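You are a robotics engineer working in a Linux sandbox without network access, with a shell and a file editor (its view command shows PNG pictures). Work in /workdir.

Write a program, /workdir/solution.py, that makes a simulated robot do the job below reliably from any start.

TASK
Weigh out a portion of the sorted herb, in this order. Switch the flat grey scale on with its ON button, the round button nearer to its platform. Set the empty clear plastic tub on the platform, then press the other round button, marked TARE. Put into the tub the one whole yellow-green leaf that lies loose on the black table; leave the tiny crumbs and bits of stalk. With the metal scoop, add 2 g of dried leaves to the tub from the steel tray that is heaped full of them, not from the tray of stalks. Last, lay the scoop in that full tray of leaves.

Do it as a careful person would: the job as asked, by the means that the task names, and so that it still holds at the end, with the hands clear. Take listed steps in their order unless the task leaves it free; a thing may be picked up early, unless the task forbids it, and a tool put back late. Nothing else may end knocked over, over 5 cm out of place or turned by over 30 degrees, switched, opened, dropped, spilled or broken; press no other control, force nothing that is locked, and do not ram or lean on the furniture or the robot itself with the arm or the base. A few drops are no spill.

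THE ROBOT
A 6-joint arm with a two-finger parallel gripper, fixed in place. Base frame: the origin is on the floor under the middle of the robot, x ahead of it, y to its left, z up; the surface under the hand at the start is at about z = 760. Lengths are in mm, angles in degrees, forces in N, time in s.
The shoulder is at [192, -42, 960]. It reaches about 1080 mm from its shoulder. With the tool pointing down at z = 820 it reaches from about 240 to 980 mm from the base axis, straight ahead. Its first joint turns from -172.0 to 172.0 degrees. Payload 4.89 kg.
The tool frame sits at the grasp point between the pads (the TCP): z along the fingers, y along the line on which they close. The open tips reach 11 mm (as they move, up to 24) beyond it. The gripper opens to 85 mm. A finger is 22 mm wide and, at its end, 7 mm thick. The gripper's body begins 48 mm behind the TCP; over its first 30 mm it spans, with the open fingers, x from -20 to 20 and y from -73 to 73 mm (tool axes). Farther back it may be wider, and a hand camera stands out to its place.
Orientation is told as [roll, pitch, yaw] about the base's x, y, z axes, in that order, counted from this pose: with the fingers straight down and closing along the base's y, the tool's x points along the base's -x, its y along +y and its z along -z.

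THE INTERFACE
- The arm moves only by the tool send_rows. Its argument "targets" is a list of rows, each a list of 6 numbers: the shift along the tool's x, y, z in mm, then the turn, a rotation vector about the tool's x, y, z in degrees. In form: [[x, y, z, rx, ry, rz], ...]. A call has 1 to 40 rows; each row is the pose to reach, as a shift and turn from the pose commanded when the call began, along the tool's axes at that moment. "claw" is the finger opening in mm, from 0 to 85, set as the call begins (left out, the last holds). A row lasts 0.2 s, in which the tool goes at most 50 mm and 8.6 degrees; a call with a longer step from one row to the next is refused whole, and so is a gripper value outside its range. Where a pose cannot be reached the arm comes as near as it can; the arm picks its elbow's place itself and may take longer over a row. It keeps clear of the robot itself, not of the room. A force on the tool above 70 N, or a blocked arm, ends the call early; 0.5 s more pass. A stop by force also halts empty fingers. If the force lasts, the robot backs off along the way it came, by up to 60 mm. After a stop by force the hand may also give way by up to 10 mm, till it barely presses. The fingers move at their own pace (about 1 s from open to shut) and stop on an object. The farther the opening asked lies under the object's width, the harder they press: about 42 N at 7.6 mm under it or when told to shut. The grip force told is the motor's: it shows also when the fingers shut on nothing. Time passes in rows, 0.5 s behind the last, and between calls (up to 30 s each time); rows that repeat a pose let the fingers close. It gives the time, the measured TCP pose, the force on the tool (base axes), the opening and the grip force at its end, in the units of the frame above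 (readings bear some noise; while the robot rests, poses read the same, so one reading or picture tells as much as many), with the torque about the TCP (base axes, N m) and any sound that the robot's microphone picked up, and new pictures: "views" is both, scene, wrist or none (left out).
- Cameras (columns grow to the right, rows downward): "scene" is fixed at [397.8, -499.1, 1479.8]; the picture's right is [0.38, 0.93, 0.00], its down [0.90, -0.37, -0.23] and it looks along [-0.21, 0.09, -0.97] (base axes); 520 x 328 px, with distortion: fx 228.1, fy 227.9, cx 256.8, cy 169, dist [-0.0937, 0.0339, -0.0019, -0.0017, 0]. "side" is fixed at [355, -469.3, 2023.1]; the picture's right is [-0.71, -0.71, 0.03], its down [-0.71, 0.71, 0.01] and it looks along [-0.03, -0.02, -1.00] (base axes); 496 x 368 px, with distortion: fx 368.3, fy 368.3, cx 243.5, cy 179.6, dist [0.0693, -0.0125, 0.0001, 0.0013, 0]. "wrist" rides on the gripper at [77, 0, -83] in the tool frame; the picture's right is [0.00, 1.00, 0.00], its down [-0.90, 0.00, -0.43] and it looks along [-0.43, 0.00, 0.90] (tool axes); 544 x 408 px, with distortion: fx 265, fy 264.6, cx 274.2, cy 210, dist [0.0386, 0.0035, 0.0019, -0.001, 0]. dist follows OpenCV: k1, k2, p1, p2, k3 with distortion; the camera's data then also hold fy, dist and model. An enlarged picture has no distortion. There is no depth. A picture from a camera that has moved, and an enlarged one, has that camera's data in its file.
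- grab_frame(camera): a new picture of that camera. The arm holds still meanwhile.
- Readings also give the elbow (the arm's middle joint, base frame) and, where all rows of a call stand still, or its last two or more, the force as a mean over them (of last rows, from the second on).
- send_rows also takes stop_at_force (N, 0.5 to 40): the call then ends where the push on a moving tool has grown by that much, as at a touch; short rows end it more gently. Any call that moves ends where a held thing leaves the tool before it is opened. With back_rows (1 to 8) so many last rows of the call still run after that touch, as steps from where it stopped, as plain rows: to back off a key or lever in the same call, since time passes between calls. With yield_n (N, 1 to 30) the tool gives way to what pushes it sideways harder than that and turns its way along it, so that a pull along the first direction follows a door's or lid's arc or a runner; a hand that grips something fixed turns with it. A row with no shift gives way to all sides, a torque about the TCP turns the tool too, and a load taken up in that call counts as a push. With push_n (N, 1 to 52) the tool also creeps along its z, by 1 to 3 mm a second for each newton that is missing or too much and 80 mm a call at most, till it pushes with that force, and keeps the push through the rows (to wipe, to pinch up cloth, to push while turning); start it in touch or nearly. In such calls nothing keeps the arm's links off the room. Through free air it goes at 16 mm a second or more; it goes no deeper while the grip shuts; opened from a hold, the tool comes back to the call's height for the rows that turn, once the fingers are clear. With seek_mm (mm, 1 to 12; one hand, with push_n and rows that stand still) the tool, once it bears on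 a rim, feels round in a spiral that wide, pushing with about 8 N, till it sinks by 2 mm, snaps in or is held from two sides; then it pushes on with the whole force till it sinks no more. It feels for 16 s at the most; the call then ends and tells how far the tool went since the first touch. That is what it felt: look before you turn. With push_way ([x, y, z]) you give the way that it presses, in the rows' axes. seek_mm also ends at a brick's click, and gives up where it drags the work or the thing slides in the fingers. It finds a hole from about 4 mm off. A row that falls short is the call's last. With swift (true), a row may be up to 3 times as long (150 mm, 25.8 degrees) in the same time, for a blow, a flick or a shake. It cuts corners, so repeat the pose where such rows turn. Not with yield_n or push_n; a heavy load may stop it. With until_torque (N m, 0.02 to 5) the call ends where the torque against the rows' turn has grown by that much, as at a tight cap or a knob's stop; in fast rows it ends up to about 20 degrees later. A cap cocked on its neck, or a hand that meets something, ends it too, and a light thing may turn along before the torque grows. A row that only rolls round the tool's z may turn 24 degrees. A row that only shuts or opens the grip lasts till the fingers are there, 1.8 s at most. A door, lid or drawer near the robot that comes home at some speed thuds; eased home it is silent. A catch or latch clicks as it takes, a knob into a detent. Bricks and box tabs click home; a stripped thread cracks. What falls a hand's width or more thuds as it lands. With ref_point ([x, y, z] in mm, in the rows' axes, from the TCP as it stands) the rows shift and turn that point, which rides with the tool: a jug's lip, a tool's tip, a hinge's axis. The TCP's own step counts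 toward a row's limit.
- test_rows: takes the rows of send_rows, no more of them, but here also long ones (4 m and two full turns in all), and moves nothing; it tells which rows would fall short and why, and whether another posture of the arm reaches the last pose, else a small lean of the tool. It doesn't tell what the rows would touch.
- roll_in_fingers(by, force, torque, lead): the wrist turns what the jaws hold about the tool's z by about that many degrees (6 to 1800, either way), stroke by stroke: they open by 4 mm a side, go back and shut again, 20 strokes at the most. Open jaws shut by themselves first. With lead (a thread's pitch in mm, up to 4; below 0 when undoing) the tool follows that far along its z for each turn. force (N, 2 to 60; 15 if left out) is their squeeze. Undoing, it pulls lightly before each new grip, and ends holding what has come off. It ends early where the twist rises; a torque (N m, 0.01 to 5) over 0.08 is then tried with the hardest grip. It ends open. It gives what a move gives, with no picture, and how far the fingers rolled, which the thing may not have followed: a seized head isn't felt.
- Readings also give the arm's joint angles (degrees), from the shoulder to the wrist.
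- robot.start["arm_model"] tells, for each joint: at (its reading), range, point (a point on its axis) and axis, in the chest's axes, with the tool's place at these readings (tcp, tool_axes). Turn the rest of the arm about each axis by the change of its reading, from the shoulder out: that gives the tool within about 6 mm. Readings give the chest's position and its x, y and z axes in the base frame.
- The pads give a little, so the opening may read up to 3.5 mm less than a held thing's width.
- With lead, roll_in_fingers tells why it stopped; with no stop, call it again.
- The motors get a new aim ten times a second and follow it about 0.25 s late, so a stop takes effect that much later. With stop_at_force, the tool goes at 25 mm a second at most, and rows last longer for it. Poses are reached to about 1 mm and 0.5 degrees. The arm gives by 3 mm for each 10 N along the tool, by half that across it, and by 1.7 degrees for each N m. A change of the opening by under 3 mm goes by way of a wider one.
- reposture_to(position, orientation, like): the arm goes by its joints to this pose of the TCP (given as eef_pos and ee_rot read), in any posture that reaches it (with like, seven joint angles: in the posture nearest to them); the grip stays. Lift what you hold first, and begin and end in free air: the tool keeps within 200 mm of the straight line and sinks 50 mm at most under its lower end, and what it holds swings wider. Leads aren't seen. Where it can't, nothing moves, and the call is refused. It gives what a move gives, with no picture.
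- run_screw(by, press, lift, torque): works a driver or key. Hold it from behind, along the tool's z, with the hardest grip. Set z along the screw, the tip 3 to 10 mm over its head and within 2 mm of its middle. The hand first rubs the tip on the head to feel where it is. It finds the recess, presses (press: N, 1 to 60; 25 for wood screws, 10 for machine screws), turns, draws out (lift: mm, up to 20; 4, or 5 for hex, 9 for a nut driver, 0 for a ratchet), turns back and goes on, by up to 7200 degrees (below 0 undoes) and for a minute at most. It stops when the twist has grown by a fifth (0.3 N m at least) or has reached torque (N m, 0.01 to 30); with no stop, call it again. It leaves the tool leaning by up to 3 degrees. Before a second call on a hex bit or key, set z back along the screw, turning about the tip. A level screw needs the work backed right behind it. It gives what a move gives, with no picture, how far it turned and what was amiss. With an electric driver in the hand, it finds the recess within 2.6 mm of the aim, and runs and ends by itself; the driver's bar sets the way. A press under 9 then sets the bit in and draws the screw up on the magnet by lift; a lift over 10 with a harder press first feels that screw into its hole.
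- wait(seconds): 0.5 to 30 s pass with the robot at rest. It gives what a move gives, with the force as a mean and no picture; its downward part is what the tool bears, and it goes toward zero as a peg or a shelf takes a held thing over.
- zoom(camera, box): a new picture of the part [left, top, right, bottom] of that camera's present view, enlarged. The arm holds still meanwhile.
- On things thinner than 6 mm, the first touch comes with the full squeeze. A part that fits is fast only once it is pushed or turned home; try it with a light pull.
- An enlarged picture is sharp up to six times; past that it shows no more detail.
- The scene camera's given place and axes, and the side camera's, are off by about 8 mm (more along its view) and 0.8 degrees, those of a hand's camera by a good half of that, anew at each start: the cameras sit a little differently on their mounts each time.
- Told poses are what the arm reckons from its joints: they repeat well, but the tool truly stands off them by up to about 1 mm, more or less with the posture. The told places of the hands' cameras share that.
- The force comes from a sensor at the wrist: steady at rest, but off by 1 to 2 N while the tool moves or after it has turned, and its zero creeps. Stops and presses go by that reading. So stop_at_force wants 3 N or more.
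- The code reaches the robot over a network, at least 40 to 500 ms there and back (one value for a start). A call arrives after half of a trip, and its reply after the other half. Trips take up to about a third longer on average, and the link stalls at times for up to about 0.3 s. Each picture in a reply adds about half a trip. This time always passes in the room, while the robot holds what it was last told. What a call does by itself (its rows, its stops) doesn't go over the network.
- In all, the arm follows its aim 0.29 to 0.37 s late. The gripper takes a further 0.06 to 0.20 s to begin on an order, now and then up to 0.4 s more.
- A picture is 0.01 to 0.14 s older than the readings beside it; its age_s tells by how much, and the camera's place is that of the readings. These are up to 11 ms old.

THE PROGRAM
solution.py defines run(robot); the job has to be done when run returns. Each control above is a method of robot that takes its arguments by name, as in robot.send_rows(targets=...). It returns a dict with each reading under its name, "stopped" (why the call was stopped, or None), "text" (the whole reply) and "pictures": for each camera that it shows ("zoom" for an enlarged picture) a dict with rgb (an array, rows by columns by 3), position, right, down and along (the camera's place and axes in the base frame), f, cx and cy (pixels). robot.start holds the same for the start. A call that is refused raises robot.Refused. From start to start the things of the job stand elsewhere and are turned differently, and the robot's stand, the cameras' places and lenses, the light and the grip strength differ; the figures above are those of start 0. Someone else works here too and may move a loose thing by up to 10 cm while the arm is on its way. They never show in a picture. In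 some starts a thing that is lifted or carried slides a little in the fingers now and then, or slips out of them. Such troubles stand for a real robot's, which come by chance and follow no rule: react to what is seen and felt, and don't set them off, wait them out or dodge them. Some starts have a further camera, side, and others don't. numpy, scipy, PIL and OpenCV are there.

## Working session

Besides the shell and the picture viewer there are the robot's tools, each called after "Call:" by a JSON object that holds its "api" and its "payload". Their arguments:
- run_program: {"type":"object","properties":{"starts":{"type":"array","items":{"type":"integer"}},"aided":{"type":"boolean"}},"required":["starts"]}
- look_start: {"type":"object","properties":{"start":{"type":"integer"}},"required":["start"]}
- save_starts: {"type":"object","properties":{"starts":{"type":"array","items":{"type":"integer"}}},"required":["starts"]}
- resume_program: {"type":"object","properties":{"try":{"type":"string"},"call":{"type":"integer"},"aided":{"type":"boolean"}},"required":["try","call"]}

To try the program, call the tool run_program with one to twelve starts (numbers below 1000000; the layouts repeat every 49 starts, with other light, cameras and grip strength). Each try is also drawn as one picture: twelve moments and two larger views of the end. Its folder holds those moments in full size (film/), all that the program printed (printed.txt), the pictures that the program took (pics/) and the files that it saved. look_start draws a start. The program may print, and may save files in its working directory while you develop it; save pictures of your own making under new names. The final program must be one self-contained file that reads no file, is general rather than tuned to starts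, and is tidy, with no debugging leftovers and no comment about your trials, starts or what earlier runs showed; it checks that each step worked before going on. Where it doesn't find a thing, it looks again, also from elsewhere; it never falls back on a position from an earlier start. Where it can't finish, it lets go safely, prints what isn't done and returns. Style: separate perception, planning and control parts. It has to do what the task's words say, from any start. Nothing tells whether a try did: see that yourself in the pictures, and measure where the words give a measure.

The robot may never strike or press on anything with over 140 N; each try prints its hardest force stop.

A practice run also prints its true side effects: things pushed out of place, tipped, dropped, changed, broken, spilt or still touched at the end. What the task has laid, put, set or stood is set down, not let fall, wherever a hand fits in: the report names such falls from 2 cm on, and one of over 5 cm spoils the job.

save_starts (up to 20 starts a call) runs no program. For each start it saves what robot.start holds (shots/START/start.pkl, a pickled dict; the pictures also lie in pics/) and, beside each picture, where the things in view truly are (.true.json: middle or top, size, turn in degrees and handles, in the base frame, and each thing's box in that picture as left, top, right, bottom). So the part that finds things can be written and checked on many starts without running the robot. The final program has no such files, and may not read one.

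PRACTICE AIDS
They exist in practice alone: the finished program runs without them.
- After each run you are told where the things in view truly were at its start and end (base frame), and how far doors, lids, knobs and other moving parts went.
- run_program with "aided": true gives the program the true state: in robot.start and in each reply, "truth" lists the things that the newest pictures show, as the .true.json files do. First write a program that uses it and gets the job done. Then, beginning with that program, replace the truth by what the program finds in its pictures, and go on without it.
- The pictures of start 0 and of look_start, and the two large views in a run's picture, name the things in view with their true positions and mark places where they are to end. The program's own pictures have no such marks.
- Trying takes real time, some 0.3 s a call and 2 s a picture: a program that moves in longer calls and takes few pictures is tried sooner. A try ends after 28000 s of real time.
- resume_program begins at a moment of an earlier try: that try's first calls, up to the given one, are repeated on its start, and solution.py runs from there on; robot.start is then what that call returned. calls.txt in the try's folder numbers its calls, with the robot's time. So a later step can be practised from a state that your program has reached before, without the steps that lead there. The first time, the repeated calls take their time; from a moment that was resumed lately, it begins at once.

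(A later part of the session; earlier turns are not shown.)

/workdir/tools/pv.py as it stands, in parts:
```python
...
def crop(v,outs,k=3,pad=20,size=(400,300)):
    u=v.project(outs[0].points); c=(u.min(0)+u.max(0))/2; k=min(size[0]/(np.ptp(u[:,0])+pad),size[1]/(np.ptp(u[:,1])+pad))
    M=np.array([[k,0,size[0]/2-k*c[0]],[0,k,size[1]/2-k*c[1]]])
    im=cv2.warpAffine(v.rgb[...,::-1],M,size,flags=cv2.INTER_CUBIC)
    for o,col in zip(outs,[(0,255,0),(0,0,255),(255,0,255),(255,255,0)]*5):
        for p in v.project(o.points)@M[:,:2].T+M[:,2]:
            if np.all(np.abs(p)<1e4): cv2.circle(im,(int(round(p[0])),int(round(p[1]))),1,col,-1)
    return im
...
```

Call:
{"api": "run_program", "payload": {"starts": [46,47,48,49,76,77,79,81,83,91]}}

```text
start 46: the program ran to its end; ended at 323 s after 161 calls; force stops 0; side effects: none; picture: runs/059_start46/film.png
truly, at the start (base frame, mm): scale power button middle [533.0, -315.0, 777.0], slid to -0.0 (shut 0.0, open 2.0); weighing tub middle [535.0, -725.0, 782.0], turned 154.0 degrees; scale platform top [631.0, -300.0, 781.0], turned -90.0 degrees; scale tare button middle [512.0, -315.0, 777.0], slid to -0.0 (shut 0.0, open 2.0); stemmed leaf middle [463.0, -165.0, 763.0], turned -133.0 degrees; tea scoop middle [586.0, 107.0, 777.0], turned -166.0 degrees; herb tray middle [891.0, -6.0, 782.0], turned -90.0 degrees; herb tray top [891.0, -6.0, 763.0], turned -90.0 degrees; kitchen scale middle [600.0, -300.0, 770.0], turned -90.0 degrees
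truly, at the end (base frame, mm): scale power button middle [533.0, -315.0, 777.0], slid to -0.0 (shut 0.0, open 2.0); weighing tub middle [632.0, -300.0, 803.0], turned -180.0 degrees; scale platform top [631.0, -300.0, 781.0], turned -90.0 degrees; scale tare button middle [512.0, -315.0, 777.0], slid to -0.0 (shut 0.0, open 2.0); stemmed leaf middle [635.0, -321.0, 787.0], turned -135.0 degrees; tea scoop middle [874.0, -9.0, 792.0], turned -150.0 degrees; herb tray middle [891.0, -6.0, 782.0], turned -90.0 degrees; herb tray top [891.0, -6.0, 763.0], turned -90.0 degrees; kitchen scale middle [600.0, -300.0, 770.0], turned -90.0 degrees; stalk end middle [702.0, -202.0, 761.0], turned 60.0 degrees; leaf crumb middle [722.0, -140.0, 761.0], turned -40.0 degrees; small screw lid middle [710.0, -640.0, 767.0], turned -90.0 degrees
truly, parts that move: scale power button slides from 0 (shut) to 2 (open) mm: -0 at the start, -0 to 1.2 on the way, -0 at the end; scale tare button slides from 0 (shut) to 2 (open) mm: -0 at the start, -0 to 1.3 on the way, -0 at the end; syrup pump slides from 0 (shut) to 13 (open) mm: -0 at the start, -0 to -0 on the way, -0 at the end
Done: the leaf and 2 g of dried leaves are in the tub, and the scoop lies in the tray.

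start 47: the program ran to its end; ended at 376 s after 178 calls; force stops 0; side effects: none; picture: runs/059_start47/film.png
truly, at the start (base frame, mm): weighing tub middle [40.0, -647.0, 782.0], turned -92.0 degrees; scale platform top [305.0, -588.0, 781.0], turned -135.0 degrees; stemmed leaf middle [508.0, -397.0, 763.0], turned -21.0 degrees; tea scoop middle [366.0, -341.0, 777.0], turned 44.0 degrees; herb tray middle [697.0, -564.0, 782.0], turned -135.0 degrees; herb tray top [697.0, -564.0, 763.0], turned -135.0 degrees; stalk end middle [552.0, -422.0, 761.0], turned -100.0 degrees; leaf jar middle [834.0, -351.0, 886.0], turned -123.0 degrees; leaf crumb middle [482.0, -539.0, 761.0], turned -85.0 degrees; stalk end middle [424.0, -569.0, 761.0], turned 15.0 degrees
truly, at the end (base frame, mm): scale power button middle [226.0, -529.0, 777.0], slid to -0.0 (shut 0.0, open 2.0); weighing tub middle [305.0, -588.0, 803.0], turned -45.0 degrees; scale platform top [305.0, -588.0, 781.0], turned -135.0 degrees; scale tare button middle [210.0, -514.0, 777.0], slid to -0.0 (shut 0.0, open 2.0); stemmed leaf middle [288.0, -602.0, 787.0], turned -41.0 degrees; tea scoop middle [682.0, -552.0, 789.0], turned 164.0 degrees; herb tray middle [697.0, -564.0, 782.0], turned -135.0 degrees; herb tray top [697.0, -564.0, 763.0], turned -135.0 degrees; kitchen scale middle [283.0, -566.0, 770.0], turned -135.0 degrees; stalk end middle [424.0, -569.0, 761.0], turned 15.0 degrees; leaf crumb middle [482.0, -539.0, 761.0], turned -85.0 degrees; small screw lid middle [120.0, -884.0, 767.0], turned -135.0 degrees
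truly, parts that move: scale power button slides from 0 (shut) to 2 (open) mm: -0 at the start, -0 to 1.4 on the way, -0 at the end; scale tare button slides from 0 (shut) to 2 (open) mm: -0 at the start, -0 to 1.2 on the way, -0 at the end; syrup pump slides from 0 (shut) to 13 (open) mm: -0 at the start, -0 to -0 on the way, -0 at the end
Done: the leaf and 2 g of dried leaves are in the tub, and the scoop lies in the tray.

start 48: the program ran to its end; ended at 427 s after 221 calls; force stops 0; side effects: none; picture: runs/059_start48/film.png
truly, at the start (base frame, mm): scale power button middle [226.0, -600.0, 777.0], slid to -0.0 (shut 0.0, open 2.0); weighing tub middle [17.0, -817.0, 782.0], turned -49.0 degrees; scale platform top [305.0, -658.0, 781.0], turned -135.0 degrees; stemmed leaf middle [381.0, -409.0, 763.0], turned -133.0 degrees; tea scoop middle [583.0, -249.0, 777.0], turned -143.0 degrees; herb tray middle [697.0, -634.0, 782.0], turned -135.0 degrees; herb tray top [697.0, -634.0, 763.0], turned -135.0 degrees; filter bag pack middle [-177.0, -1025.0, 773.0]; small screw lid middle [120.0, -955.0, 767.0], turned -135.0 degrees; open packing jar middle [113.0, -1054.0, 812.0], turned -120.0 degrees
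truly, at the end (base frame, mm): scale power button middle [226.0, -600.0, 777.0], slid to -0.0 (shut 0.0, open 2.0); weighing tub middle [305.0, -661.0, 803.0], turned -45.0 degrees; scale platform top [305.0, -658.0, 781.0], turned -135.0 degrees; scale tare button middle [210.0, -584.0, 777.0], slid to -0.0 (shut 0.0, open 2.0); stemmed leaf middle [290.0, -676.0, 787.0], turned -132.0 degrees; tea scoop middle [682.0, -624.0, 790.0], turned 164.0 degrees; herb tray middle [697.0, -634.0, 782.0], turned -135.0 degrees; herb tray top [697.0, -634.0, 763.0], turned -135.0 degrees; kitchen scale middle [283.0, -636.0, 770.0], turned -135.0 degrees; stalk end middle [425.0, -639.0, 761.0], turned 15.0 degrees; leaf crumb middle [482.0, -609.0, 761.0], turned -85.0 degrees; small screw lid middle [120.0, -955.0, 767.0], turned -135.0 degrees; stalk tray middle [552.0, -814.0, 782.0], turned -135.0 degrees
truly, parts that move: scale power button slides from 0 (shut) to 2 (open) mm: -0 at the start, -0 to 1.3 on the way, -0 at the end; scale tare button slides from 0 (shut) to 2 (open) mm: -0 at the start, -0 to 1.2 on the way, -0 at the end; syrup pump slides from 0 (shut) to 13 (open) mm: -0 at the start, -0 to -0 on the way, -0 at the end
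Done: the leaf and 2 g of dried leaves are in the tub, and the scoop lies in the tray.

start 49: the program ran to its end; ended at 437 s after 243 calls; force stops 0; side effects: none; picture: runs/059_start49/film.png
truly, at the start (base frame, mm): weighing tub middle [-13.0, -790.0, 782.0], turned -51.0 degrees; scale platform top [270.0, -623.0, 781.0], turned -135.0 degrees; stemmed leaf middle [353.0, -508.0, 763.0], turned -1.0 degrees; tea scoop middle [479.0, -139.0, 777.0], turned -102.0 degrees; herb tray middle [661.0, -599.0, 782.0], turned -135.0 degrees; herb tray top [661.0, -599.0, 763.0], turned -135.0 degrees
truly, at the end (base frame, mm): scale power button middle [190.0, -564.0, 777.0], slid to -0.0 (shut 0.0, open 2.0); weighing tub middle [269.0, -626.0, 803.0], turned -45.0 degrees; scale platform top [270.0, -623.0, 781.0], turned -135.0 degrees; scale tare button middle [175.0, -549.0, 777.0], slid to -0.0 (shut 0.0, open 2.0); stemmed leaf middle [247.0, -644.0, 787.0], turned -16.0 degrees; tea scoop middle [647.0, -588.0, 788.0], turned 164.0 degrees; herb tray middle [661.0, -599.0, 782.0], turned -135.0 degrees; herb tray top [661.0, -599.0, 763.0], turned -135.0 degrees; kitchen scale middle [248.0, -601.0, 770.0], turned -135.0 degrees; stalk end middle [389.0, -604.0, 761.0], turned 15.0 degrees; leaf crumb middle [447.0, -574.0, 761.0], turned -85.0 degrees; small screw lid middle [85.0, -919.0, 767.0], turned -135.0 degrees
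truly, parts that move: scale power button slides from 0 (shut) to 2 (open) mm: -0 at the start, -0 to 1.2 on the way, -0 at the end; scale tare button slides from 0 (shut) to 2 (open) mm: -0 at the start, -0 to 1.3 on the way, -0 at the end; syrup pump slides from 0 (shut) to 13 (open) mm: -0 at the start, -0 to -0 on the way, -0 at the end
Done: the leaf and 2 g of dried leaves are in the tub, and the scoop lies in the tray.

start 76: the program ran to its end; ended at 466 s after 254 calls; force stops 0; side effects: none; picture: runs/059_start76/film.png
truly, at the start (base frame, mm): weighing tub middle [467.0, -607.0, 782.0], turned 74.0 degrees; scale platform top [631.0, -250.0, 781.0], turned -90.0 degrees; stemmed leaf middle [509.0, 163.0, 763.0], turned -38.0 degrees; tea scoop middle [565.0, -13.0, 777.0], turned -93.0 degrees; herb tray middle [891.0, 44.0, 782.0], turned -90.0 degrees; herb tray top [891.0, 44.0, 763.0], turned -90.0 degrees; leaf jar middle [838.0, 291.0, 886.0], turned -78.0 degrees
truly, at the end (base frame, mm): scale power button middle [534.0, -265.0, 777.0], slid to -0.0 (shut 0.0, open 2.0); weighing tub middle [632.0, -252.0, 803.0], turned 0.0 degrees; scale platform top [631.0, -250.0, 781.0], turned -90.0 degrees; scale tare button middle [512.0, -265.0, 777.0], slid to -0.0 (shut 0.0, open 2.0); stemmed leaf middle [630.0, -286.0, 787.0], turned 7.0 degrees; tea scoop middle [873.0, 42.0, 789.0], turned -150.0 degrees; herb tray middle [891.0, 44.0, 782.0], turned -90.0 degrees; herb tray top [891.0, 44.0, 763.0], turned -90.0 degrees; kitchen scale middle [600.0, -250.0, 770.0], turned -90.0 degrees; stalk end middle [702.0, -152.0, 761.0], turned 60.0 degrees; leaf crumb middle [722.0, -90.0, 761.0], turned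 -40.0 degrees; small screw lid middle [710.0, -590.0, 767.0], turned -90.0 degrees
truly, parts that move: scale power button slides from 0 (shut) to 2 (open) mm: -0 at the start, -0 to 1.3 on the way, -0 at the end; scale tare button slides from 0 (shut) to 2 (open) mm: -0 at the start, -0 to 1.3 on the way, -0 at the end; syrup pump slides from 0 (shut) to 13 (open) mm: -0 at the start, -0 to -0 on the way, -0 at the end
Done: the leaf and 2 g of dried leaves are in the tub, and the scoop lies in the tray.

start 77: the program ran to its end; ended at 418 s after 208 calls; force stops 0; side effects: none; picture: runs/059_start77/film.png
truly, at the start (base frame, mm): scale power button middle [226.0, -600.0, 777.0], slid to -0.0 (shut 0.0, open 2.0); weighing tub middle [20.0, -730.0, 782.0], turned 120.0 degrees; scale platform top [305.0, -658.0, 781.0], turned -135.0 degrees; scale tare button middle [210.0, -584.0, 777.0], slid to -0.0 (shut 0.0, open 2.0); stemmed leaf middle [394.0, -467.0, 763.0], turned 102.0 degrees; tea scoop middle [590.0, -189.0, 777.0], turned -173.0 degrees; herb tray middle [697.0, -634.0, 782.0], turned -135.0 degrees; herb tray top [697.0, -634.0, 763.0], turned -135.0 degrees; kitchen scale middle [283.0, -636.0, 770.0], turned -135.0 degrees
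truly, at the end (base frame, mm): scale power button middle [226.0, -600.0, 777.0], slid to -0.0 (shut 0.0, open 2.0); weighing tub middle [307.0, -660.0, 803.0], turned 134.0 degrees; scale platform top [305.0, -658.0, 781.0], turned -135.0 degrees; scale tare button middle [210.0, -584.0, 777.0], slid to -0.0 (shut 0.0, open 2.0); stemmed leaf middle [291.0, -680.0, 787.0], turned 103.0 degrees; tea scoop middle [684.0, -625.0, 793.0], turned 165.0 degrees; herb tray middle [697.0, -634.0, 782.0], turned -135.0 degrees; herb tray top [697.0, -634.0, 763.0], turned -135.0 degrees; kitchen scale middle [283.0, -636.0, 770.0], turned -135.0 degrees; stalk end middle [425.0, -639.0, 761.0], turned 15.0 degrees; leaf crumb middle [482.0, -609.0, 761.0], turned -85.0 degrees; small screw lid middle [120.0, -955.0, 767.0], turned -135.0 degrees; stalk tray middle [552.0, -814.0, 782.0], turned -135.0 degrees
truly, parts that move: scale power button slides from 0 (shut) to 2 (open) mm: -0 at the start, -0 to 1.2 on the way, -0 at the end; scale tare button slides from 0 (shut) to 2 (open) mm: -0 at the start, -0 to 1.3 on the way, -0 at the end; syrup pump slides from 0 (shut) to 13 (open) mm: -0 at the start, -0 to -0 on the way, -0 at the end
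Done: the leaf and 2 g of dried leaves are in the tub, and the scoop lies in the tray.

start 79: the program ran to its end; ended at 397 s after 196 calls; force stops 0; side effects: none; picture: runs/059_start79/film.png
truly, at the start (base frame, mm): scale power button middle [226.0, -600.0, 777.0], slid to -0.0 (shut 0.0, open 2.0); weighing tub middle [17.0, -704.0, 782.0], turned 124.0 degrees; scale platform top [305.0, -658.0, 781.0], turned -135.0 degrees; stemmed leaf middle [355.0, -411.0, 763.0], turned 119.0 degrees; tea scoop middle [518.0, -271.0, 777.0], turned -55.0 degrees; herb tray middle [697.0, -634.0, 782.0], turned -135.0 degrees; herb tray top [697.0, -634.0, 763.0], turned -135.0 degrees; stalk end middle [425.0, -639.0, 761.0], turned 15.0 degrees; kitchen scale middle [283.0, -636.0, 770.0], turned -135.0 degrees
truly, at the end (base frame, mm): scale power button middle [226.0, -600.0, 777.0], slid to -0.0 (shut 0.0, open 2.0); weighing tub middle [306.0, -659.0, 803.0], turned 135.0 degrees; scale platform top [305.0, -658.0, 781.0], turned -135.0 degrees; scale tare button middle [210.0, -584.0, 777.0], slid to -0.0 (shut 0.0, open 2.0); stemmed leaf middle [292.0, -678.0, 787.0], turned 118.0 degrees; tea scoop middle [683.0, -623.0, 788.0], turned 164.0 degrees; herb tray middle [697.0, -634.0, 782.0], turned -135.0 degrees; herb tray top [697.0, -634.0, 763.0], turned -135.0 degrees; kitchen scale middle [283.0, -636.0, 770.0], turned -135.0 degrees; stalk end middle [425.0, -639.0, 761.0], turned 15.0 degrees; leaf crumb middle [482.0, -609.0, 761.0], turned -85.0 degrees; small screw lid middle [120.0, -955.0, 767.0], turned -135.0 degrees; stalk tray middle [552.0, -814.0, 782.0], turned -135.0 degrees
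truly, parts that move: scale power button slides from 0 (shut) to 2 (open) mm: -0 at the start, -0 to 1.4 on the way, -0 at the end; scale tare button slides from 0 (shut) to 2 (open) mm: -0 at the start, -0 to 1.3 on the way, -0 at the end; syrup pump slides from 0 (shut) to 13 (open) mm: -0 at the start, -0 to -0 on the way, -0 at the end
Done: the leaf and 2 g of dried leaves are in the tub, and the scoop lies in the tray.

start 81: the program ran to its end; ended at 461 s after 228 calls; force stops 0; side effects: tea scoop was let fall 4 cm into its place; picture: runs/059_start81/film.png
truly, at the start (base frame, mm): scale power button middle [484.0, -265.0, 777.0], slid to -0.0 (shut 0.0, open 2.0); weighing tub middle [395.0, -510.0, 782.0], turned 81.0 degrees; scale platform top [581.0, -250.0, 781.0], turned -90.0 degrees; scale tare button middle [462.0, -265.0, 777.0], slid to -0.0 (shut 0.0, open 2.0); stemmed leaf middle [527.0, 130.0, 763.0], turned 129.0 degrees; tea scoop middle [415.0, 74.0, 777.0], turned 117.0 degrees; herb tray middle [841.0, 44.0, 782.0], turned -90.0 degrees; herb tray top [841.0, 44.0, 763.0], turned -90.0 degrees; kitchen scale middle [550.0, -250.0, 770.0], turned -90.0 degrees
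truly, at the end (base frame, mm): scale power button middle [484.0, -265.0, 777.0], slid to -0.0 (shut 0.0, open 2.0); weighing tub middle [583.0, -252.0, 803.0], turned 0.0 degrees; scale platform top [581.0, -250.0, 781.0], turned -90.0 degrees; scale tare button middle [462.0, -265.0, 777.0], slid to -0.0 (shut 0.0, open 2.0); stemmed leaf middle [584.0, -276.0, 787.0], turned 129.0 degrees; tea scoop middle [657.0, 30.0, 777.0], turned -71.0 degrees; herb tray middle [841.0, 44.0, 782.0], turned -90.0 degrees; herb tray top [841.0, 44.0, 763.0], turned -90.0 degrees; leaf crumb middle [652.0, -10.0, 761.0], turned 70.0 degrees; stalk end middle [611.0, 42.0, 761.0], turned -53.0 degrees; leaf crumb middle [672.0, -90.0, 761.0], turned -40.0 degrees; leaf crumb middle [658.0, 120.0, 761.0], turned 10.0 degrees; leaf crumb middle [695.0, 175.0, 761.0], turned -70.0 degrees; stalk end middle [652.0, -152.0, 761.0], turned 60.0 degrees; stalk end middle [640.0, 214.0, 761.0], turned 10.0 degrees; leaf jar middle [788.0, 291.0, 886.0], turned -78.0 degrees
truly, parts that move: scale power button slides from 0 (shut) to 2 (open) mm: -0 at the start, -0 to 1.2 on the way, -0 at the end; scale tare button slides from 0 (shut) to 2 (open) mm: -0 at the start, -0 to 1.2 on the way, -0 at the end; syrup pump slides from 0 (shut) to 13 (open) mm: -0 at the start, -0 to -0 on the way, -0 at the end
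Stopped: there is no way to grip the scoop. Not done: adding 2 g of dried leaves; laying the scoop in the tray; checking the portion at the end.

start 83: the program ran to its end; ended at 382 s after 183 calls; force stops 0; side effects: none; picture: runs/059_start83/film.png
truly, at the start (base frame, mm): scale power button middle [261.0, -564.0, 777.0], slid to -0.0 (shut 0.0, open 2.0); weighing tub middle [110.0, -711.0, 782.0], turned -160.0 degrees; scale platform top [340.0, -623.0, 781.0], turned -135.0 degrees; scale tare button middle [246.0, -549.0, 777.0], slid to -0.0 (shut 0.0, open 2.0); stemmed leaf middle [495.0, -522.0, 763.0], turned 130.0 degrees; tea scoop middle [501.0, -221.0, 777.0], turned -67.0 degrees; herb tray middle [732.0, -599.0, 782.0], turned -135.0 degrees; herb tray top [732.0, -599.0, 763.0], turned -135.0 degrees; kitchen scale middle [318.0, -601.0, 770.0], turned -135.0 degrees
truly, at the end (base frame, mm): scale power button middle [261.0, -564.0, 777.0], slid to -0.0 (shut 0.0, open 2.0); weighing tub middle [340.0, -623.0, 803.0], turned 137.0 degrees; scale platform top [340.0, -623.0, 781.0], turned -135.0 degrees; scale tare button middle [246.0, -549.0, 777.0], slid to -0.0 (shut 0.0, open 2.0); stemmed leaf middle [328.0, -642.0, 787.0], turned 122.0 degrees; tea scoop middle [718.0, -581.0, 791.0], turned 165.0 degrees; herb tray middle [732.0, -599.0, 782.0], turned -135.0 degrees; herb tray top [732.0, -599.0, 763.0], turned -135.0 degrees; kitchen scale middle [318.0, -601.0, 770.0], turned -135.0 degrees; stalk end middle [460.0, -604.0, 761.0], turned 15.0 degrees; leaf crumb middle [518.0, -574.0, 761.0], turned -85.0 degrees; small screw lid middle [156.0, -919.0, 767.0], turned -135.0 degrees
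truly, parts that move: scale power button slides from 0 (shut) to 2 (open) mm: -0 at the start, -0 to 1.3 on the way, -0 at the end; scale tare button slides from 0 (shut) to 2 (open) mm: -0 at the start, -0 to 1.4 on the way, -0 at the end; syrup pump slides from 0 (shut) to 13 (open) mm: -0 at the start, -0 to -0 on the way, -0 at the end
Done: the leaf and 2 g of dried leaves are in the tub, and the scoop lies in the tray.

start 91: the program ran to its end; ended at 571 s after 257 calls; force stops 0; side effects: none; picture: runs/059_start91/film.png
truly, at the start (base frame, mm): scale power button middle [484.0, -265.0, 777.0], slid to -0.0 (shut 0.0, open 2.0); weighing tub middle [440.0, -584.0, 782.0], turned 109.0 degrees; scale platform top [581.0, -250.0, 781.0], turned -90.0 degrees; scale tare button middle [462.0, -265.0, 777.0], slid to -0.0 (shut 0.0, open 2.0); stemmed leaf middle [572.0, 183.0, 763.0], turned -22.0 degrees; tea scoop middle [401.0, 33.0, 777.0], turned -128.0 degrees; herb tray middle [841.0, 44.0, 782.0], turned -90.0 degrees; herb tray top [841.0, 44.0, 763.0], turned -90.0 degrees; stalk end middle [639.0, 42.0, 761.0], turned -55.0 degrees; stalk end middle [652.0, -152.0, 761.0], turned 60.0 degrees; kitchen scale middle [550.0, -250.0, 770.0], turned -90.0 degrees; stalk end middle [640.0, 214.0, 761.0], turned 10.0 degrees; stalk tray middle [866.0, -185.0, 782.0], turned -90.0 degrees; leaf jar middle [788.0, 291.0, 886.0], turned -78.0 degrees
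truly, at the end (base frame, mm): scale power button middle [484.0, -265.0, 777.0], slid to -0.0 (shut 0.0, open 2.0); weighing tub middle [581.0, -251.0, 803.0], turned -180.0 degrees; scale platform top [581.0, -250.0, 781.0], turned -90.0 degrees; scale tare button middle [462.0, -265.0, 777.0], slid to -0.0 (shut 0.0, open 2.0); stemmed leaf middle [580.0, -273.0, 787.0], turned -22.0 degrees; tea scoop middle [822.0, 40.0, 788.0], turned -151.0 degrees; herb tray middle [841.0, 44.0, 782.0], turned -90.0 degrees; herb tray top [841.0, 44.0, 763.0], turned -90.0 degrees; kitchen scale middle [550.0, -250.0, 770.0], turned -90.0 degrees; stalk end middle [652.0, -152.0, 761.0], turned 60.0 degrees; leaf crumb middle [672.0, -90.0, 761.0], turned -40.0 degrees; small screw lid middle [660.0, -590.0, 767.0], turned -90.0 degrees
truly, parts that move: scale power button slides from 0 (shut) to 2 (open) mm: -0 at the start, -0 to 1.3 on the way, -0 at the end; scale tare button slides from 0 (shut) to 2 (open) mm: -0 at the start, -0 to 1.2 on the way, -0 at the end; syrup pump slides from 0 (shut) to 13 (open) mm: -0 at the start, -0 to -0 on the way, -0 at the end
Done: the leaf and 2 g of dried leaves are in the tub, and the scoop lies in the tray.
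```

```bash
cd /workdir && cp solution.py dev/solution_final2.py && cp -r src dev/src_059 && ls runs/059_start81 runs/059_start81/film && cat runs/059_start81/printed.txt && tail -40 runs/059_start81/calls.txt | cut -c1-200 && ls runs/059_start81/pics | tail -30
```

```text
runs/059_start81:
calls.txt
film
film.png
pics
printed.txt
solution.py

runs/059_start81/film:
00_0s.png
01_25s.png
02_51s.png
03_73s.png
04_102s.png
05_128s.png
06_153s.png
07_196s.png
08_247s.png
09_314s.png
10_391s.png
11_461s.png
Stopped: there is no way to grip the scoop. Not done: adding 2 g of dried leaves; laying the scoop in the tray; checking the portion at the end.
189 388.0 s test_rows
190 391.3 s send_rows
191 393.0 s test_rows
192 396.5 s send_rows
193 399.5 s send_rows
194 403.2 s send_rows
195 406.1 s send_rows
196 408.2 s send_rows
197 409.8 s send_rows
198 410.9 s send_rows
199 415.1 s send_rows
200 417.1 s send_rows
201 418.3 s send_rows
202 418.5 s test_rows
203 422.4 s send_rows
204 422.9 s zoom
205 423.2 s test_rows
206 425.7 s send_rows
207 426.0 s zoom
208 426.3 s test_rows
209 427.6 s send_rows
210 427.9 s zoom
211 434.1 s test_rows
212 436.8 s send_rows
213 437.1 s zoom
214 437.4 s test_rows
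215 439.9 s send_rows
216 440.2 s zoom
217 440.5 s test_rows
218 441.8 s send_rows
219 442.1 s zoom
220 447.5 s send_rows
221 447.8 s test_rows
222 450.2 s send_rows
223 450.8 s test_rows
224 454.1 s send_rows
225 454.4 s zoom
226 454.7 s test_rows
227 458.0 s send_rows
228 460.6 s send_rows
244_zoom.json
244_zoom.png
246_wrist.json
246_wrist.png
247_zoom.json
247_zoom.png
249_wrist.json
249_wrist.png
250_zoom.json
250_zoom.png
252_wrist.json
252_wrist.png
253_zoom.json
253_zoom.png
256_wrist.json
256_wrist.png
257_zoom.json
257_zoom.png
259_wrist.json
259_wrist.png
260_zoom.json
260_zoom.png
263_wrist.json
263_wrist.png
265_wrist.json
265_wrist.png
266_zoom.json
266_zoom.png
268_wrist.json
268_wrist.png
```

View /workdir/runs/059_start81/film.png

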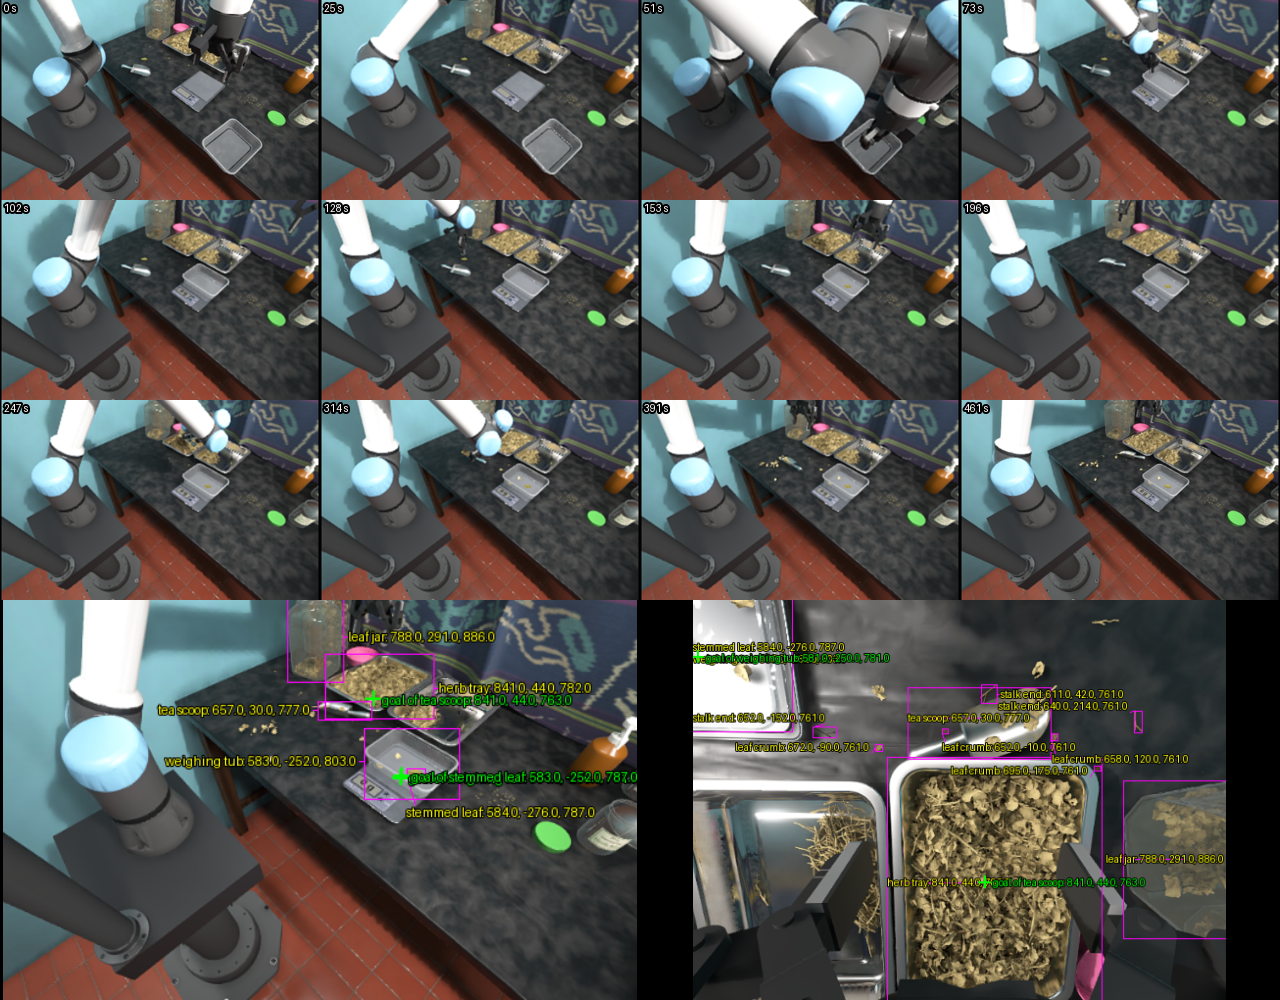

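```bash
cd /workdir && wc -l src/* && grep -n "no way to grip" src/*.py && grep -n "def \|^class " src/f_job.py
```

```text
  114 src/a_geometry.py
  274 src/b_vision.py
  308 src/c_things.py
  459 src/d_planning.py
  174 src/e_control.py
  628 src/f_job.py
   15 src/g_run.py
 1972 total
src/f_job.py:267:                raise StepFailed(f"there is no way to grip the {name}")
14:class Bench:
17:    def __init__(self, eye):
24:    def tray(self):
27:    def blocks(self, with_tub=True):
31:    def taken(self, point):
34:    def survey(self, start):
39:    def scale_guesses(self, start):
53:    def study_scale(self, scale):
71:    def seek_trays(self):
80:    def sweep(self):
87:    def seek(self, name, find, last):
89:        def confirmed(place):
109:    def find_leaf(self, view, near, reach):
113:    def find_scoop(self, view, near, reach):
116:    def study_scoop(self, near):
130:    def seek_scoop(self, last):
149:    def follow_scoop(self, view, near, reach):
153:    def check_scale(self, view):
158:    def follow_scale(self, view):
162:    def tub_is_on_platform(self):
167:    def herb_in_tub(self):
173:    def reading_in(self, view):
176:    def reading(self, view=None):
189:class Job:
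192:    def __init__(self, robot):
204:    def steps(self):
216:    def rounds(self, count):
223:    def attempt(self, action, tries=TRIES):
235:    def let_go(self):
246:    def take_hold(self, jaws, name):
252:    def release(self, opening):
259:    def close_in(self, name, find, place, plan, seek):
288:    def approach(self, name, find, place, plan):
291:    def press(self, button):
293:        def over(height):
308:    def survey(self):
311:    def switch_on(self):
312:        def once():
321:    def place_tub(self):
324:        def once():
344:    def tare(self):
345:        def once():
358:    def draw_leaf_out(self, blocks):
370:    def seek_free_leaf(self, plan, blocks):
378:    def add_leaf(self):
381:        def blocks():
384:        def plan(leaf):
387:        def once():
414:    def scooping(self):
417:    def take_scoop(self):
421:        def plan(scoop):
424:        def once():
445:    def turn_scoop_over(self):
452:    def watch_scoop(self):
459:    def view_past_scoop(self):
464:    def measure_load(self):
473:    def shake(self, size):
476:    def reach_tray(self):
486:    def empty_scoop(self):
493:    def load_scoop(self, most, needed):
523:    def hover(self, speed):
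530:    def pouring_way(self):
538:    def pour(self, load):
551:    def weigh(self):
565:    def take_back(self):
583:    def add_herb(self):
587:        def once():
608:    def lay_scoop(self):
611:        def once():
624:    def check_portion(self):
```

```bash
cd /workdir && cat > /tmp/ends.py <<'E'
from PIL import Image, ImageDraw
import glob
S=[46,47,48,49,76,77,79,83,91]
for k in range(3):
    im=Image.new('RGB',(1280,1200))
    for i,s in enumerate(S[3*k:3*k+3]):
        f=Image.open(f'runs/059_start{s}/film.png').convert('RGB')
        c=f.crop((0,f.height-400,1280,f.height)); ImageDraw.Draw(c).text((5,5),str(s),fill='yellow')
        im.paste(c,(0,400*i))
    im.save(f'/tmp/ends{k}.png')
im=Image.new('RGB',(1500,1200))
for i,s in enumerate(S):
    z=sorted(glob.glob(f'runs/059_start{s}/pics/*_zoom.png'))[-1]
    f=Image.open(z).convert('RGB'); f.thumbnail((500,400)); ImageDraw.Draw(f).text((5,5),str(s),fill='yellow')
    im.paste(f,(500*(i%3),400*(i//3)))
im.save('/tmp/endz.png')
E
python3 /tmp/ends.py; sed -n 186,628p src/f_job.py
```

```text
        raise StepFailed("the display could not be read")


class Job:
    """The steps of the job. Each ends only when it has been seen to hold."""

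    def __init__(self, robot):
        self.start = robot.start
        self.arm = Arm(robot)
        self.eye = Eye(self.arm)
        self.bench = Bench(self.eye)
        self.portion = Portion()
        self.hold = self.leaf_in_tub = None
        self.seat = 0.0
        self.vain_grips = []
        self.digs = 0

    @property
    def steps(self):
        return (("finding the scale and the trays", self.survey),
                ("switching the scale on", self.switch_on),
                ("setting the tub on the platform", self.place_tub),
                ("taring", self.tare),
                ("putting the whole leaf into the tub", self.add_leaf),
                ("adding 2 g of dried leaves", self.add_herb),
                ("laying the scoop in the tray", self.lay_scoop),
                ("checking the portion at the end", self.check_portion))

    # ---- handling --------------------------------------------------------------------------------------

    def rounds(self, count):
        """Counts off tries, as long as the job has not run far over its time."""
        for number in range(count):
            if self.arm.reply["time_s"] > MOST_SECONDS:
                raise StepFailed("the job has taken too long")
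            yield number

    def attempt(self, action, tries=TRIES):
        """Repeats an action until it reports that it has been done."""
        reason = "it did not hold"
        for _ in self.rounds(tries):
            try:
                if action():
                    return
            except Mishap as mishap:
                reason = str(mishap)
                self.let_go()
        raise StepFailed(reason)

    def let_go(self):
        """Sets down what the hand may hold and takes the hand up and clear."""
        with suppress(Mishap):
            if self.arm.holding and self.hold and points_ahead(self.hold):
                self.arm.follow(self.scooping.park(self.arm.pose, self.bench.scale))
        with suppress(Mishap):
            if self.arm.holding:
                self.arm.touch(UP * (TABLE_Z - self.arm.pose.position[2]), 3, speed=4)
        self.release(max(self.arm.width + 14, 30))
        self.arm.rise_to(TABLE_Z + 150, speed=20)

    def take_hold(self, jaws, name):
        if not jaws.least < self.arm.grip(jaws.asked) < jaws.most:
            self.vain_grips.append(self.arm.pose)
            raise Mishap(f"the fingers did not get a good hold of the {name}")
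        self.arm.holding = True

    def release(self, opening):
        if self.hold:
            self.bench.scoop = Place.of(self.arm.pose @ self.hold)
            self.bench.scoop_astray |= not self.arm.holding
        self.arm.holding, self.hold = False, None
        self.arm.grip(min(opening, 85))

    def close_in(self, name, find, place, plan, seek):
        """Brings the open fingers round a thing, watching it all the way. Returns the grasp and its place."""
        unseen = 0
        for _ in self.rounds(TRIES):
            self.arm.rise_to(TABLE_Z + 120, speed=25)
            grasps = sorted(plan(place), key=lambda grasp: sum(map(grasp.is_like, self.vain_grips)) // 2)
            grasp = next((grasp for grasp in grasps if self.arm.travel(*grasp.path, claw=grasp.jaws.wide)), None)
            if grasp is None:
                raise StepFailed(f"there is no way to grip the {name}")
            for distance, leeway, swerve in ((110, 8, 8), (45, 4, 8), (0, 4, 20)):
                guard = {} if distance > 100 else dict(speed=10, stop_at_force=5)
                arrived = (self.arm.move(grasp.backed(distance), views="wrist", **guard)
                           or np.linalg.norm(self.arm.pose.position - grasp.pose.position) < grasp.spare)
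                seen = find(self.eye.view(), place, 130)
                if not arrived:
                    self.vain_grips.append(grasp.pose)
                    break
                if seen and seen.distance(place) < leeway and abs(wrap(seen.yaw - place.yaw)) < swerve:
                    grasp, place = grasp.following(place, seen), seen
                elif seen or unseen < 2:
                    break
            else:
                return grasp, place
            self.arm.move(grasp.backed(110), speed=20)
            only_turned = arrived and seen and seen.distance(place) < leeway and seen.score > place.score
            seen = seen if only_turned else seek(seen or place)
            unseen, place = (unseen + 1 if seen.distance(place) < 4 else 0), seen
        raise Mishap(f"the fingers did not get round the {name}")

    def approach(self, name, find, place, plan):
        return self.close_in(name, find, place, plan, lambda last: self.bench.seek(name, find, last))

    def press(self, button):
        """Presses a button of the scale with shut fingers; returns the view from above it afterwards."""
        def over(height):
            return Pose(self.bench.scale.at(button) + UP * (24 + height), tool_axes(self.bench.scale.yaw + 90))

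        self.arm.rise_to(TABLE_Z + 120)
        if not self.arm.travel(over(100), claw=0, views="wrist"):
            raise StepFailed("the button is out of reach")
        self.bench.check_scale(self.eye.view())
        self.arm.move(over(12), speed=25, views="wrist")
        self.bench.check_scale(self.eye.view())
        self.arm.touch(-UP * 19, 6)
        self.arm.move(over(100), speed=25, views="wrist")
        return self.eye.view()

    # ---- the scale, the tub and the leaf ---------------------------------------------------------------

    def survey(self):
        self.bench.survey(self.start)

    def switch_on(self):
        def once():
            if self.bench.reading() != BLANK:
                return True
            view = self.press(ON_BUTTON)
            self.arm.pause(1.0)
            return self.bench.reading(view) != BLANK

        self.attempt(once)

    def place_tub(self):
        bench = self.bench

        def once():
            bench.tub = bench.seek("tub", find_tub, bench.tub)
            if bench.tub.distance(bench.scale) < 120:
                bench.follow_scale(self.eye.view())
            if bench.tub_is_on_platform():
                bench.tub = bench.tub.turned_like(bench.scale)
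                return True
            grasp, bench.tub = self.approach("tub", find_tub, bench.tub, lambda tub: tub_grasps(tub, bench.scale))
            self.take_hold(grasp.jaws, "tub")
            self.arm.move(grasp.onward[0], speed=15)
            self.arm.move(*grasp.onward[1:-1], speed=25, spin=6)
            bench.tub = Place(bench.scale.x, bench.scale.y, yaw=bench.scale.yaw)
            if self.arm.move(grasp.onward[-1].shifted(UP * 16), speed=5, stop_at_force=3):
                self.arm.touch(-UP * 22, 3)
            self.release(30)
            self.arm.shift(-self.arm.pose.axes[:, 2] * 70, speed=15)
            return False

        self.attempt(once)

    def tare(self):
        def once():
            view = self.press(TARE_BUTTON)
            for _ in range(3):
                self.arm.pause(1.0)
                if self.bench.reading(view) == 0:
                    return True
                view = self.eye.view()
            return False

        if self.bench.reading() in (BLANK, 0):
            raise StepFailed("the scale does not show the tub's weight")
        self.attempt(once)

    def draw_leaf_out(self, blocks):
        """Lays the fingertips on the leaf and draws it away from other things; False if there is no way."""
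        self.arm.rise_to(TABLE_Z + 120, speed=25)
        for above, over, stroke in leaf_strokes(self.bench.leaf, blocks):
            if self.arm.travel(above, over, over.shifted(stroke), claw=0):
                if self.arm.move(over, speed=10, stop_at_force=4):
                    self.arm.touch(-UP * 14, 3)
                    self.arm.wipe(stroke, 3)
                self.arm.shift(above.position - over.position, speed=20)
                return True
        return False

    def seek_free_leaf(self, plan, blocks):
        """Finds the leaf, and first draws it into the open if it is hemmed in."""
        bench = self.bench
        for strokes_left in reversed(range(5)):
            bench.leaf = bench.seek("leaf", bench.find_leaf, bench.leaf)
            if not (strokes_left and is_hemmed_in(bench.leaf, plan(bench.leaf), blocks) and self.draw_leaf_out(blocks)):
                return

    def add_leaf(self):
        bench, failed = self.bench, []

        def blocks():
            return bench.blocks() + scoop_blocks(bench.scoop)

        def plan(leaf):
            return leaf_grasps(leaf, bench.tub, blocks(), failed)

        def once():
            if failed:
                self.place_tub()
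                covered = bench.herb_in_tub()
                if len(covered) > 300:
                    self.leaf_in_tub = bench.tub.local(covered.mean(axis=0))
                    return True
            self.seek_free_leaf(plan, blocks())
            grasp, bench.leaf = self.approach("leaf", bench.find_leaf, bench.leaf, plan)
            failed.append(grasp.pose)
            self.arm.touch(-UP * 12, 4)
            self.arm.shift(UP * (2 if grasp.jaws == ALONG_LEAF else 3))
            swung_round = grasp.jaws == ALONG_LEAF and self.arm.grip(ALONG_LEAF.asked) < ALONG_LEAF.least
            self.take_hold(ACROSS_LEAF._replace(most=46) if swung_round else grasp.jaws, "leaf")
            self.arm.move(*grasp.onward[:2], speed=15)
            self.arm.move(*grasp.onward[2:], speed=20)
            self.arm.touch(-UP * 10, 3)
            self.release(self.arm.width + 10)
            self.arm.shift(grasp.back * 70, speed=20)
            return False

        bench.scoop = bench.seek("scoop", bench.find_scoop, bench.scoop)
        self.attempt(once, 2 * TRIES)

    # ---- the scoop -------------------------------------------------------------------------------------

    @property
    def scooping(self):
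        return Scooping(self.hold)

    def take_scoop(self):
        """Takes the scoop in the working grip and leaves it over the free spot."""
        bench = self.bench

        def plan(scoop):
            return scoop_grasps(scoop, bench.scale, bench.blocks())

        def once():
            grasp, scoop = self.close_in("scoop", bench.follow_scoop, bench.seek_scoop(bench.scoop), plan,
                                         bench.seek_scoop)
            self.hold = self.arm.pose.inverse @ scoop.pose
            self.take_hold(grasp.jaws, "scoop")
            self.arm.move(grasp.onward[0], speed=12)
            if tray_block(bench.tray).beside(scoop.at(SCOOP_LIP)) < -20:
                self.shake(12)
            self.arm.move(*grasp.onward[1:], speed=25, spin=7, views="wrist")
            if strayed(self.hold) < 2:
                self.watch_scoop()
                if self.seat < FIT_TO_DIG:
                    return True
            if grasp.jaws == ON_HANDLE and is_upturned(scoop):
                self.turn_scoop_over()
            self.let_go()
            return False

        if self.hold is None:
            self.attempt(once)

    def turn_scoop_over(self):
        upright, rolled, low = rolling_over(self.bench.scale)
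        self.arm.move(upright, rolled, low, speed=20, spin=6)
        self.release(40)
        self.arm.shift(toward(self.bench.scale.yaw) * 40, speed=8)
        self.arm.move(rolled.shifted(toward(self.bench.scale.yaw) * 40), upright.shifted(UP * 30), speed=20)

    def watch_scoop(self):
        """Follows how the scoop sits in the fingers, and how far that is from the working grip."""
        if self.arm.width < ON_BOWL.least - 10:
            self.arm.lose_hold()
        seen = scoop_in_hand(self.eye.view(), WORKING_GRIP.inverse)
        self.hold, self.seat = (seen, strayed(seen)) if seen else (self.hold, np.inf)

    def view_past_scoop(self):
        view = self.eye.view()
        view.hide((view.tool @ self.hold).at(SCOOP_POINTS))
        return view

    def measure_load(self):
        """The area of the leaves on the scoop, from two places over the tray."""
        views = []
        for side in (-1, 1):
            self.arm.follow(self.scooping.over_tray(self.arm.pose, self.bench.tray, side), views="wrist")
            views.append(self.eye.view())
        self.watch_scoop()
        return load_area(views, self.hold, self.bench.grey)

    def shake(self, size):
        self.arm.follow(shaking(self.arm.pose, size), swift=True)

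    def reach_tray(self):
        """Takes the scoop over the tray of leaves. Returns the area of the leaves that cling to it."""
        self.take_scoop()
        clinging = self.measure_load()
        if has_moved(self.view_past_scoop(), TRAY, self.bench.tray):
            self.let_go()
            self.bench.seek_trays()
            raise Mishap("the tray was not where it had been")
        return clinging

    def empty_scoop(self):
        """Tips the scoop out over the heap. Returns the area of the leaves that still cling to it."""
        self.arm.follow(self.scooping.empty(self.arm.pose, self.bench.tray))
        self.shake(12)
        self.arm.follow(self.scooping.come_up(self.arm.pose, self.bench.tray))
        return self.measure_load()

    def load_scoop(self, most, needed):
        """Digs up leaves that cover at most `most`, besides those that cling to the scoop already.

        Returns the area of all that is on the scoop then, or None if no dig gave a fitting load.
        A load that is not `needed` gets fewer digs, and no new grip on the scoop.
        """
        clinging, aim = self.reach_tray(), min(most, 1500)
        if clinging > most:
            clinging = self.empty_scoop()
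        for _ in range(TRIES if needed else TRIES // 2):
            if self.seat > FIT_TO_DIG:
                if not needed:
                    break
                self.let_go()
                clinging = self.reach_tray()
            spot = DIG_SPOTS[self.digs % len(DIG_SPOTS)]
            self.digs += 1
            self.arm.follow(DIGGING.dig(self.arm.pose, self.bench.tray, spot, dig_height(aim)))
            self.shake(15)
            load = self.measure_load()
            if load - clinging < min(most / 3, 400):
                aim += 300
            elif load - clinging > most:
                clinging, aim = self.empty_scoop(), 0.7 * min(aim, most)
            elif self.seat > FIT_TO_POUR:
                clinging = self.empty_scoop()
            else:
                return load
        return None

    def hover(self, speed):
        """Holds the scoop over the tub and sees that the tub is in its place."""
        self.arm.follow(self.scooping.hover(self.arm.pose, self.bench.scale, speed), views="wrist")
        self.watch_scoop()
        if refine([self.view_past_scoop()], TUB, self.bench.tub, (4, 3, 2, 1.5), x=3, y=3, yaw=2).score < 0.42:
            raise Mishap("the tub was not where it had been")

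    def pouring_way(self):
        """The first heading at which the arm can tip the scoop and shake it, and the way there."""
        for heading in Scooping.POUR_HEADINGS:
            way = self.scooping.tip_out(self.arm.pose, self.bench.scale, heading)
            if self.arm.can_follow(way[::-3][::-1] + shaking(way[-1], 16)[:2]):
                return heading, way
        raise StepFailed("the arm cannot tip the scoop over the tub")

    def pour(self, load):
        """Carries the load to the tub and tips it in. Returns what the display then shows, if it can be read."""
        self.hover(35)
        heading, way = self.pouring_way()
        self.portion.add(load)
        self.arm.follow(way)
        self.shake(10)
        self.arm.follow(self.scooping.tip_back(self.arm.pose, self.bench.scale, heading))
        self.hover(25)
        view = self.eye.view()
        self.portion.add(-min(load, load_area([view], self.hold, self.bench.grey)))
        return self.bench.reading_in(view)

    def weigh(self):
        """Reads the display with a free hand, once the tub stands alone on the platform."""
        bench = self.bench
        if bench.scoop_astray:
            scoop = bench.seek_scoop(bench.scoop)
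            if scale_block(bench.scale).beside(scoop.at(SCOOP_POINTS)).min() < 20:
                self.take_scoop()
        self.let_go()
        self.place_tub()
        shown = bench.reading()
        if shown == BLANK:
            raise StepFailed("the scale has gone off")
        return shown

    def take_back(self):
        """Pinches a few dried leaves out of the tub, away from the whole leaf, and returns them to the tray."""
        bench = self.bench
        spot = thickest_spot(bench.herb_in_tub(), bench.tub.at(self.leaf_in_tub))
        pinch = pinch_in_tub(bench.tub, spot)
        above = pinch.shifted(UP * 55)
        over_tray = Pose(bench.tray.at([-70, 0, 115]), pinch.axes)
        if not self.arm.travel(above, pinch, above, over_tray, claw=32):
            raise StepFailed("the leaves in the tub are out of reach")
        self.arm.move(pinch, speed=15, stop_at_force=3)
        self.arm.touch(-UP * 16, 3)
        self.arm.shift(UP * 4)
        self.arm.grip(0)
        self.arm.move(above, speed=15)
        self.arm.move(over_tray, over_tray.shifted(-UP * 50), speed=25)
        self.release(30)
        self.arm.rise_to(TABLE_Z + 150, speed=20)

    def add_herb(self):
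        """Adds loads till the display shows the portion, then a little more if it may only just show it."""
        portion = self.portion

        def once():
            shown = 0 if self.digs == 0 and not self.bench.scoop_astray else None
            for _ in self.rounds(MOST_LOADS):
                if shown is None or shown == BLANK or shown > portion.GRAMS:
                    shown = self.weigh()
                portion.note(shown)
                if shown > portion.GRAMS:
                    self.take_back()
                    continue
                if shown == portion.GRAMS and not portion.has_room:
                    return True
                load = self.load_scoop(portion.largest_load, needed=shown < portion.GRAMS)
                if load is None and shown == portion.GRAMS:
                    return True
                if load is None:
                    raise Mishap("the scoop took up no fitting load")
                shown = self.pour(load)
            return False

        self.attempt(once, 2 * TRIES)

    def lay_scoop(self):
        bench = self.bench

        def once():
            self.reach_tray()
            if self.seat > FIT_TO_POUR:
                raise Mishap("the scoop has slid in the fingers")
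            self.arm.follow(self.scooping.lay(self.arm.pose, bench.tray))
            self.arm.touch(-UP * 32, 4, speed=4)
            self.release(self.arm.width + 14)
            bench.scoop_astray = True
            self.arm.shift(UP * 110, speed=15)
            return tray_block(bench.tray).beside(bench.seek_scoop(bench.scoop).at(SCOOP_POINTS)).max() < 0

        self.attempt(once)

    def check_portion(self):
        self.bench.tub = self.bench.seek("tub", find_tub, self.bench.tub)
        shown = self.bench.reading()
        if not self.bench.tub_is_on_platform() or shown != Portion.GRAMS:
            raise StepFailed(f"the display shows {shown} g" if shown != Portion.GRAMS else "the tub has shifted")
```

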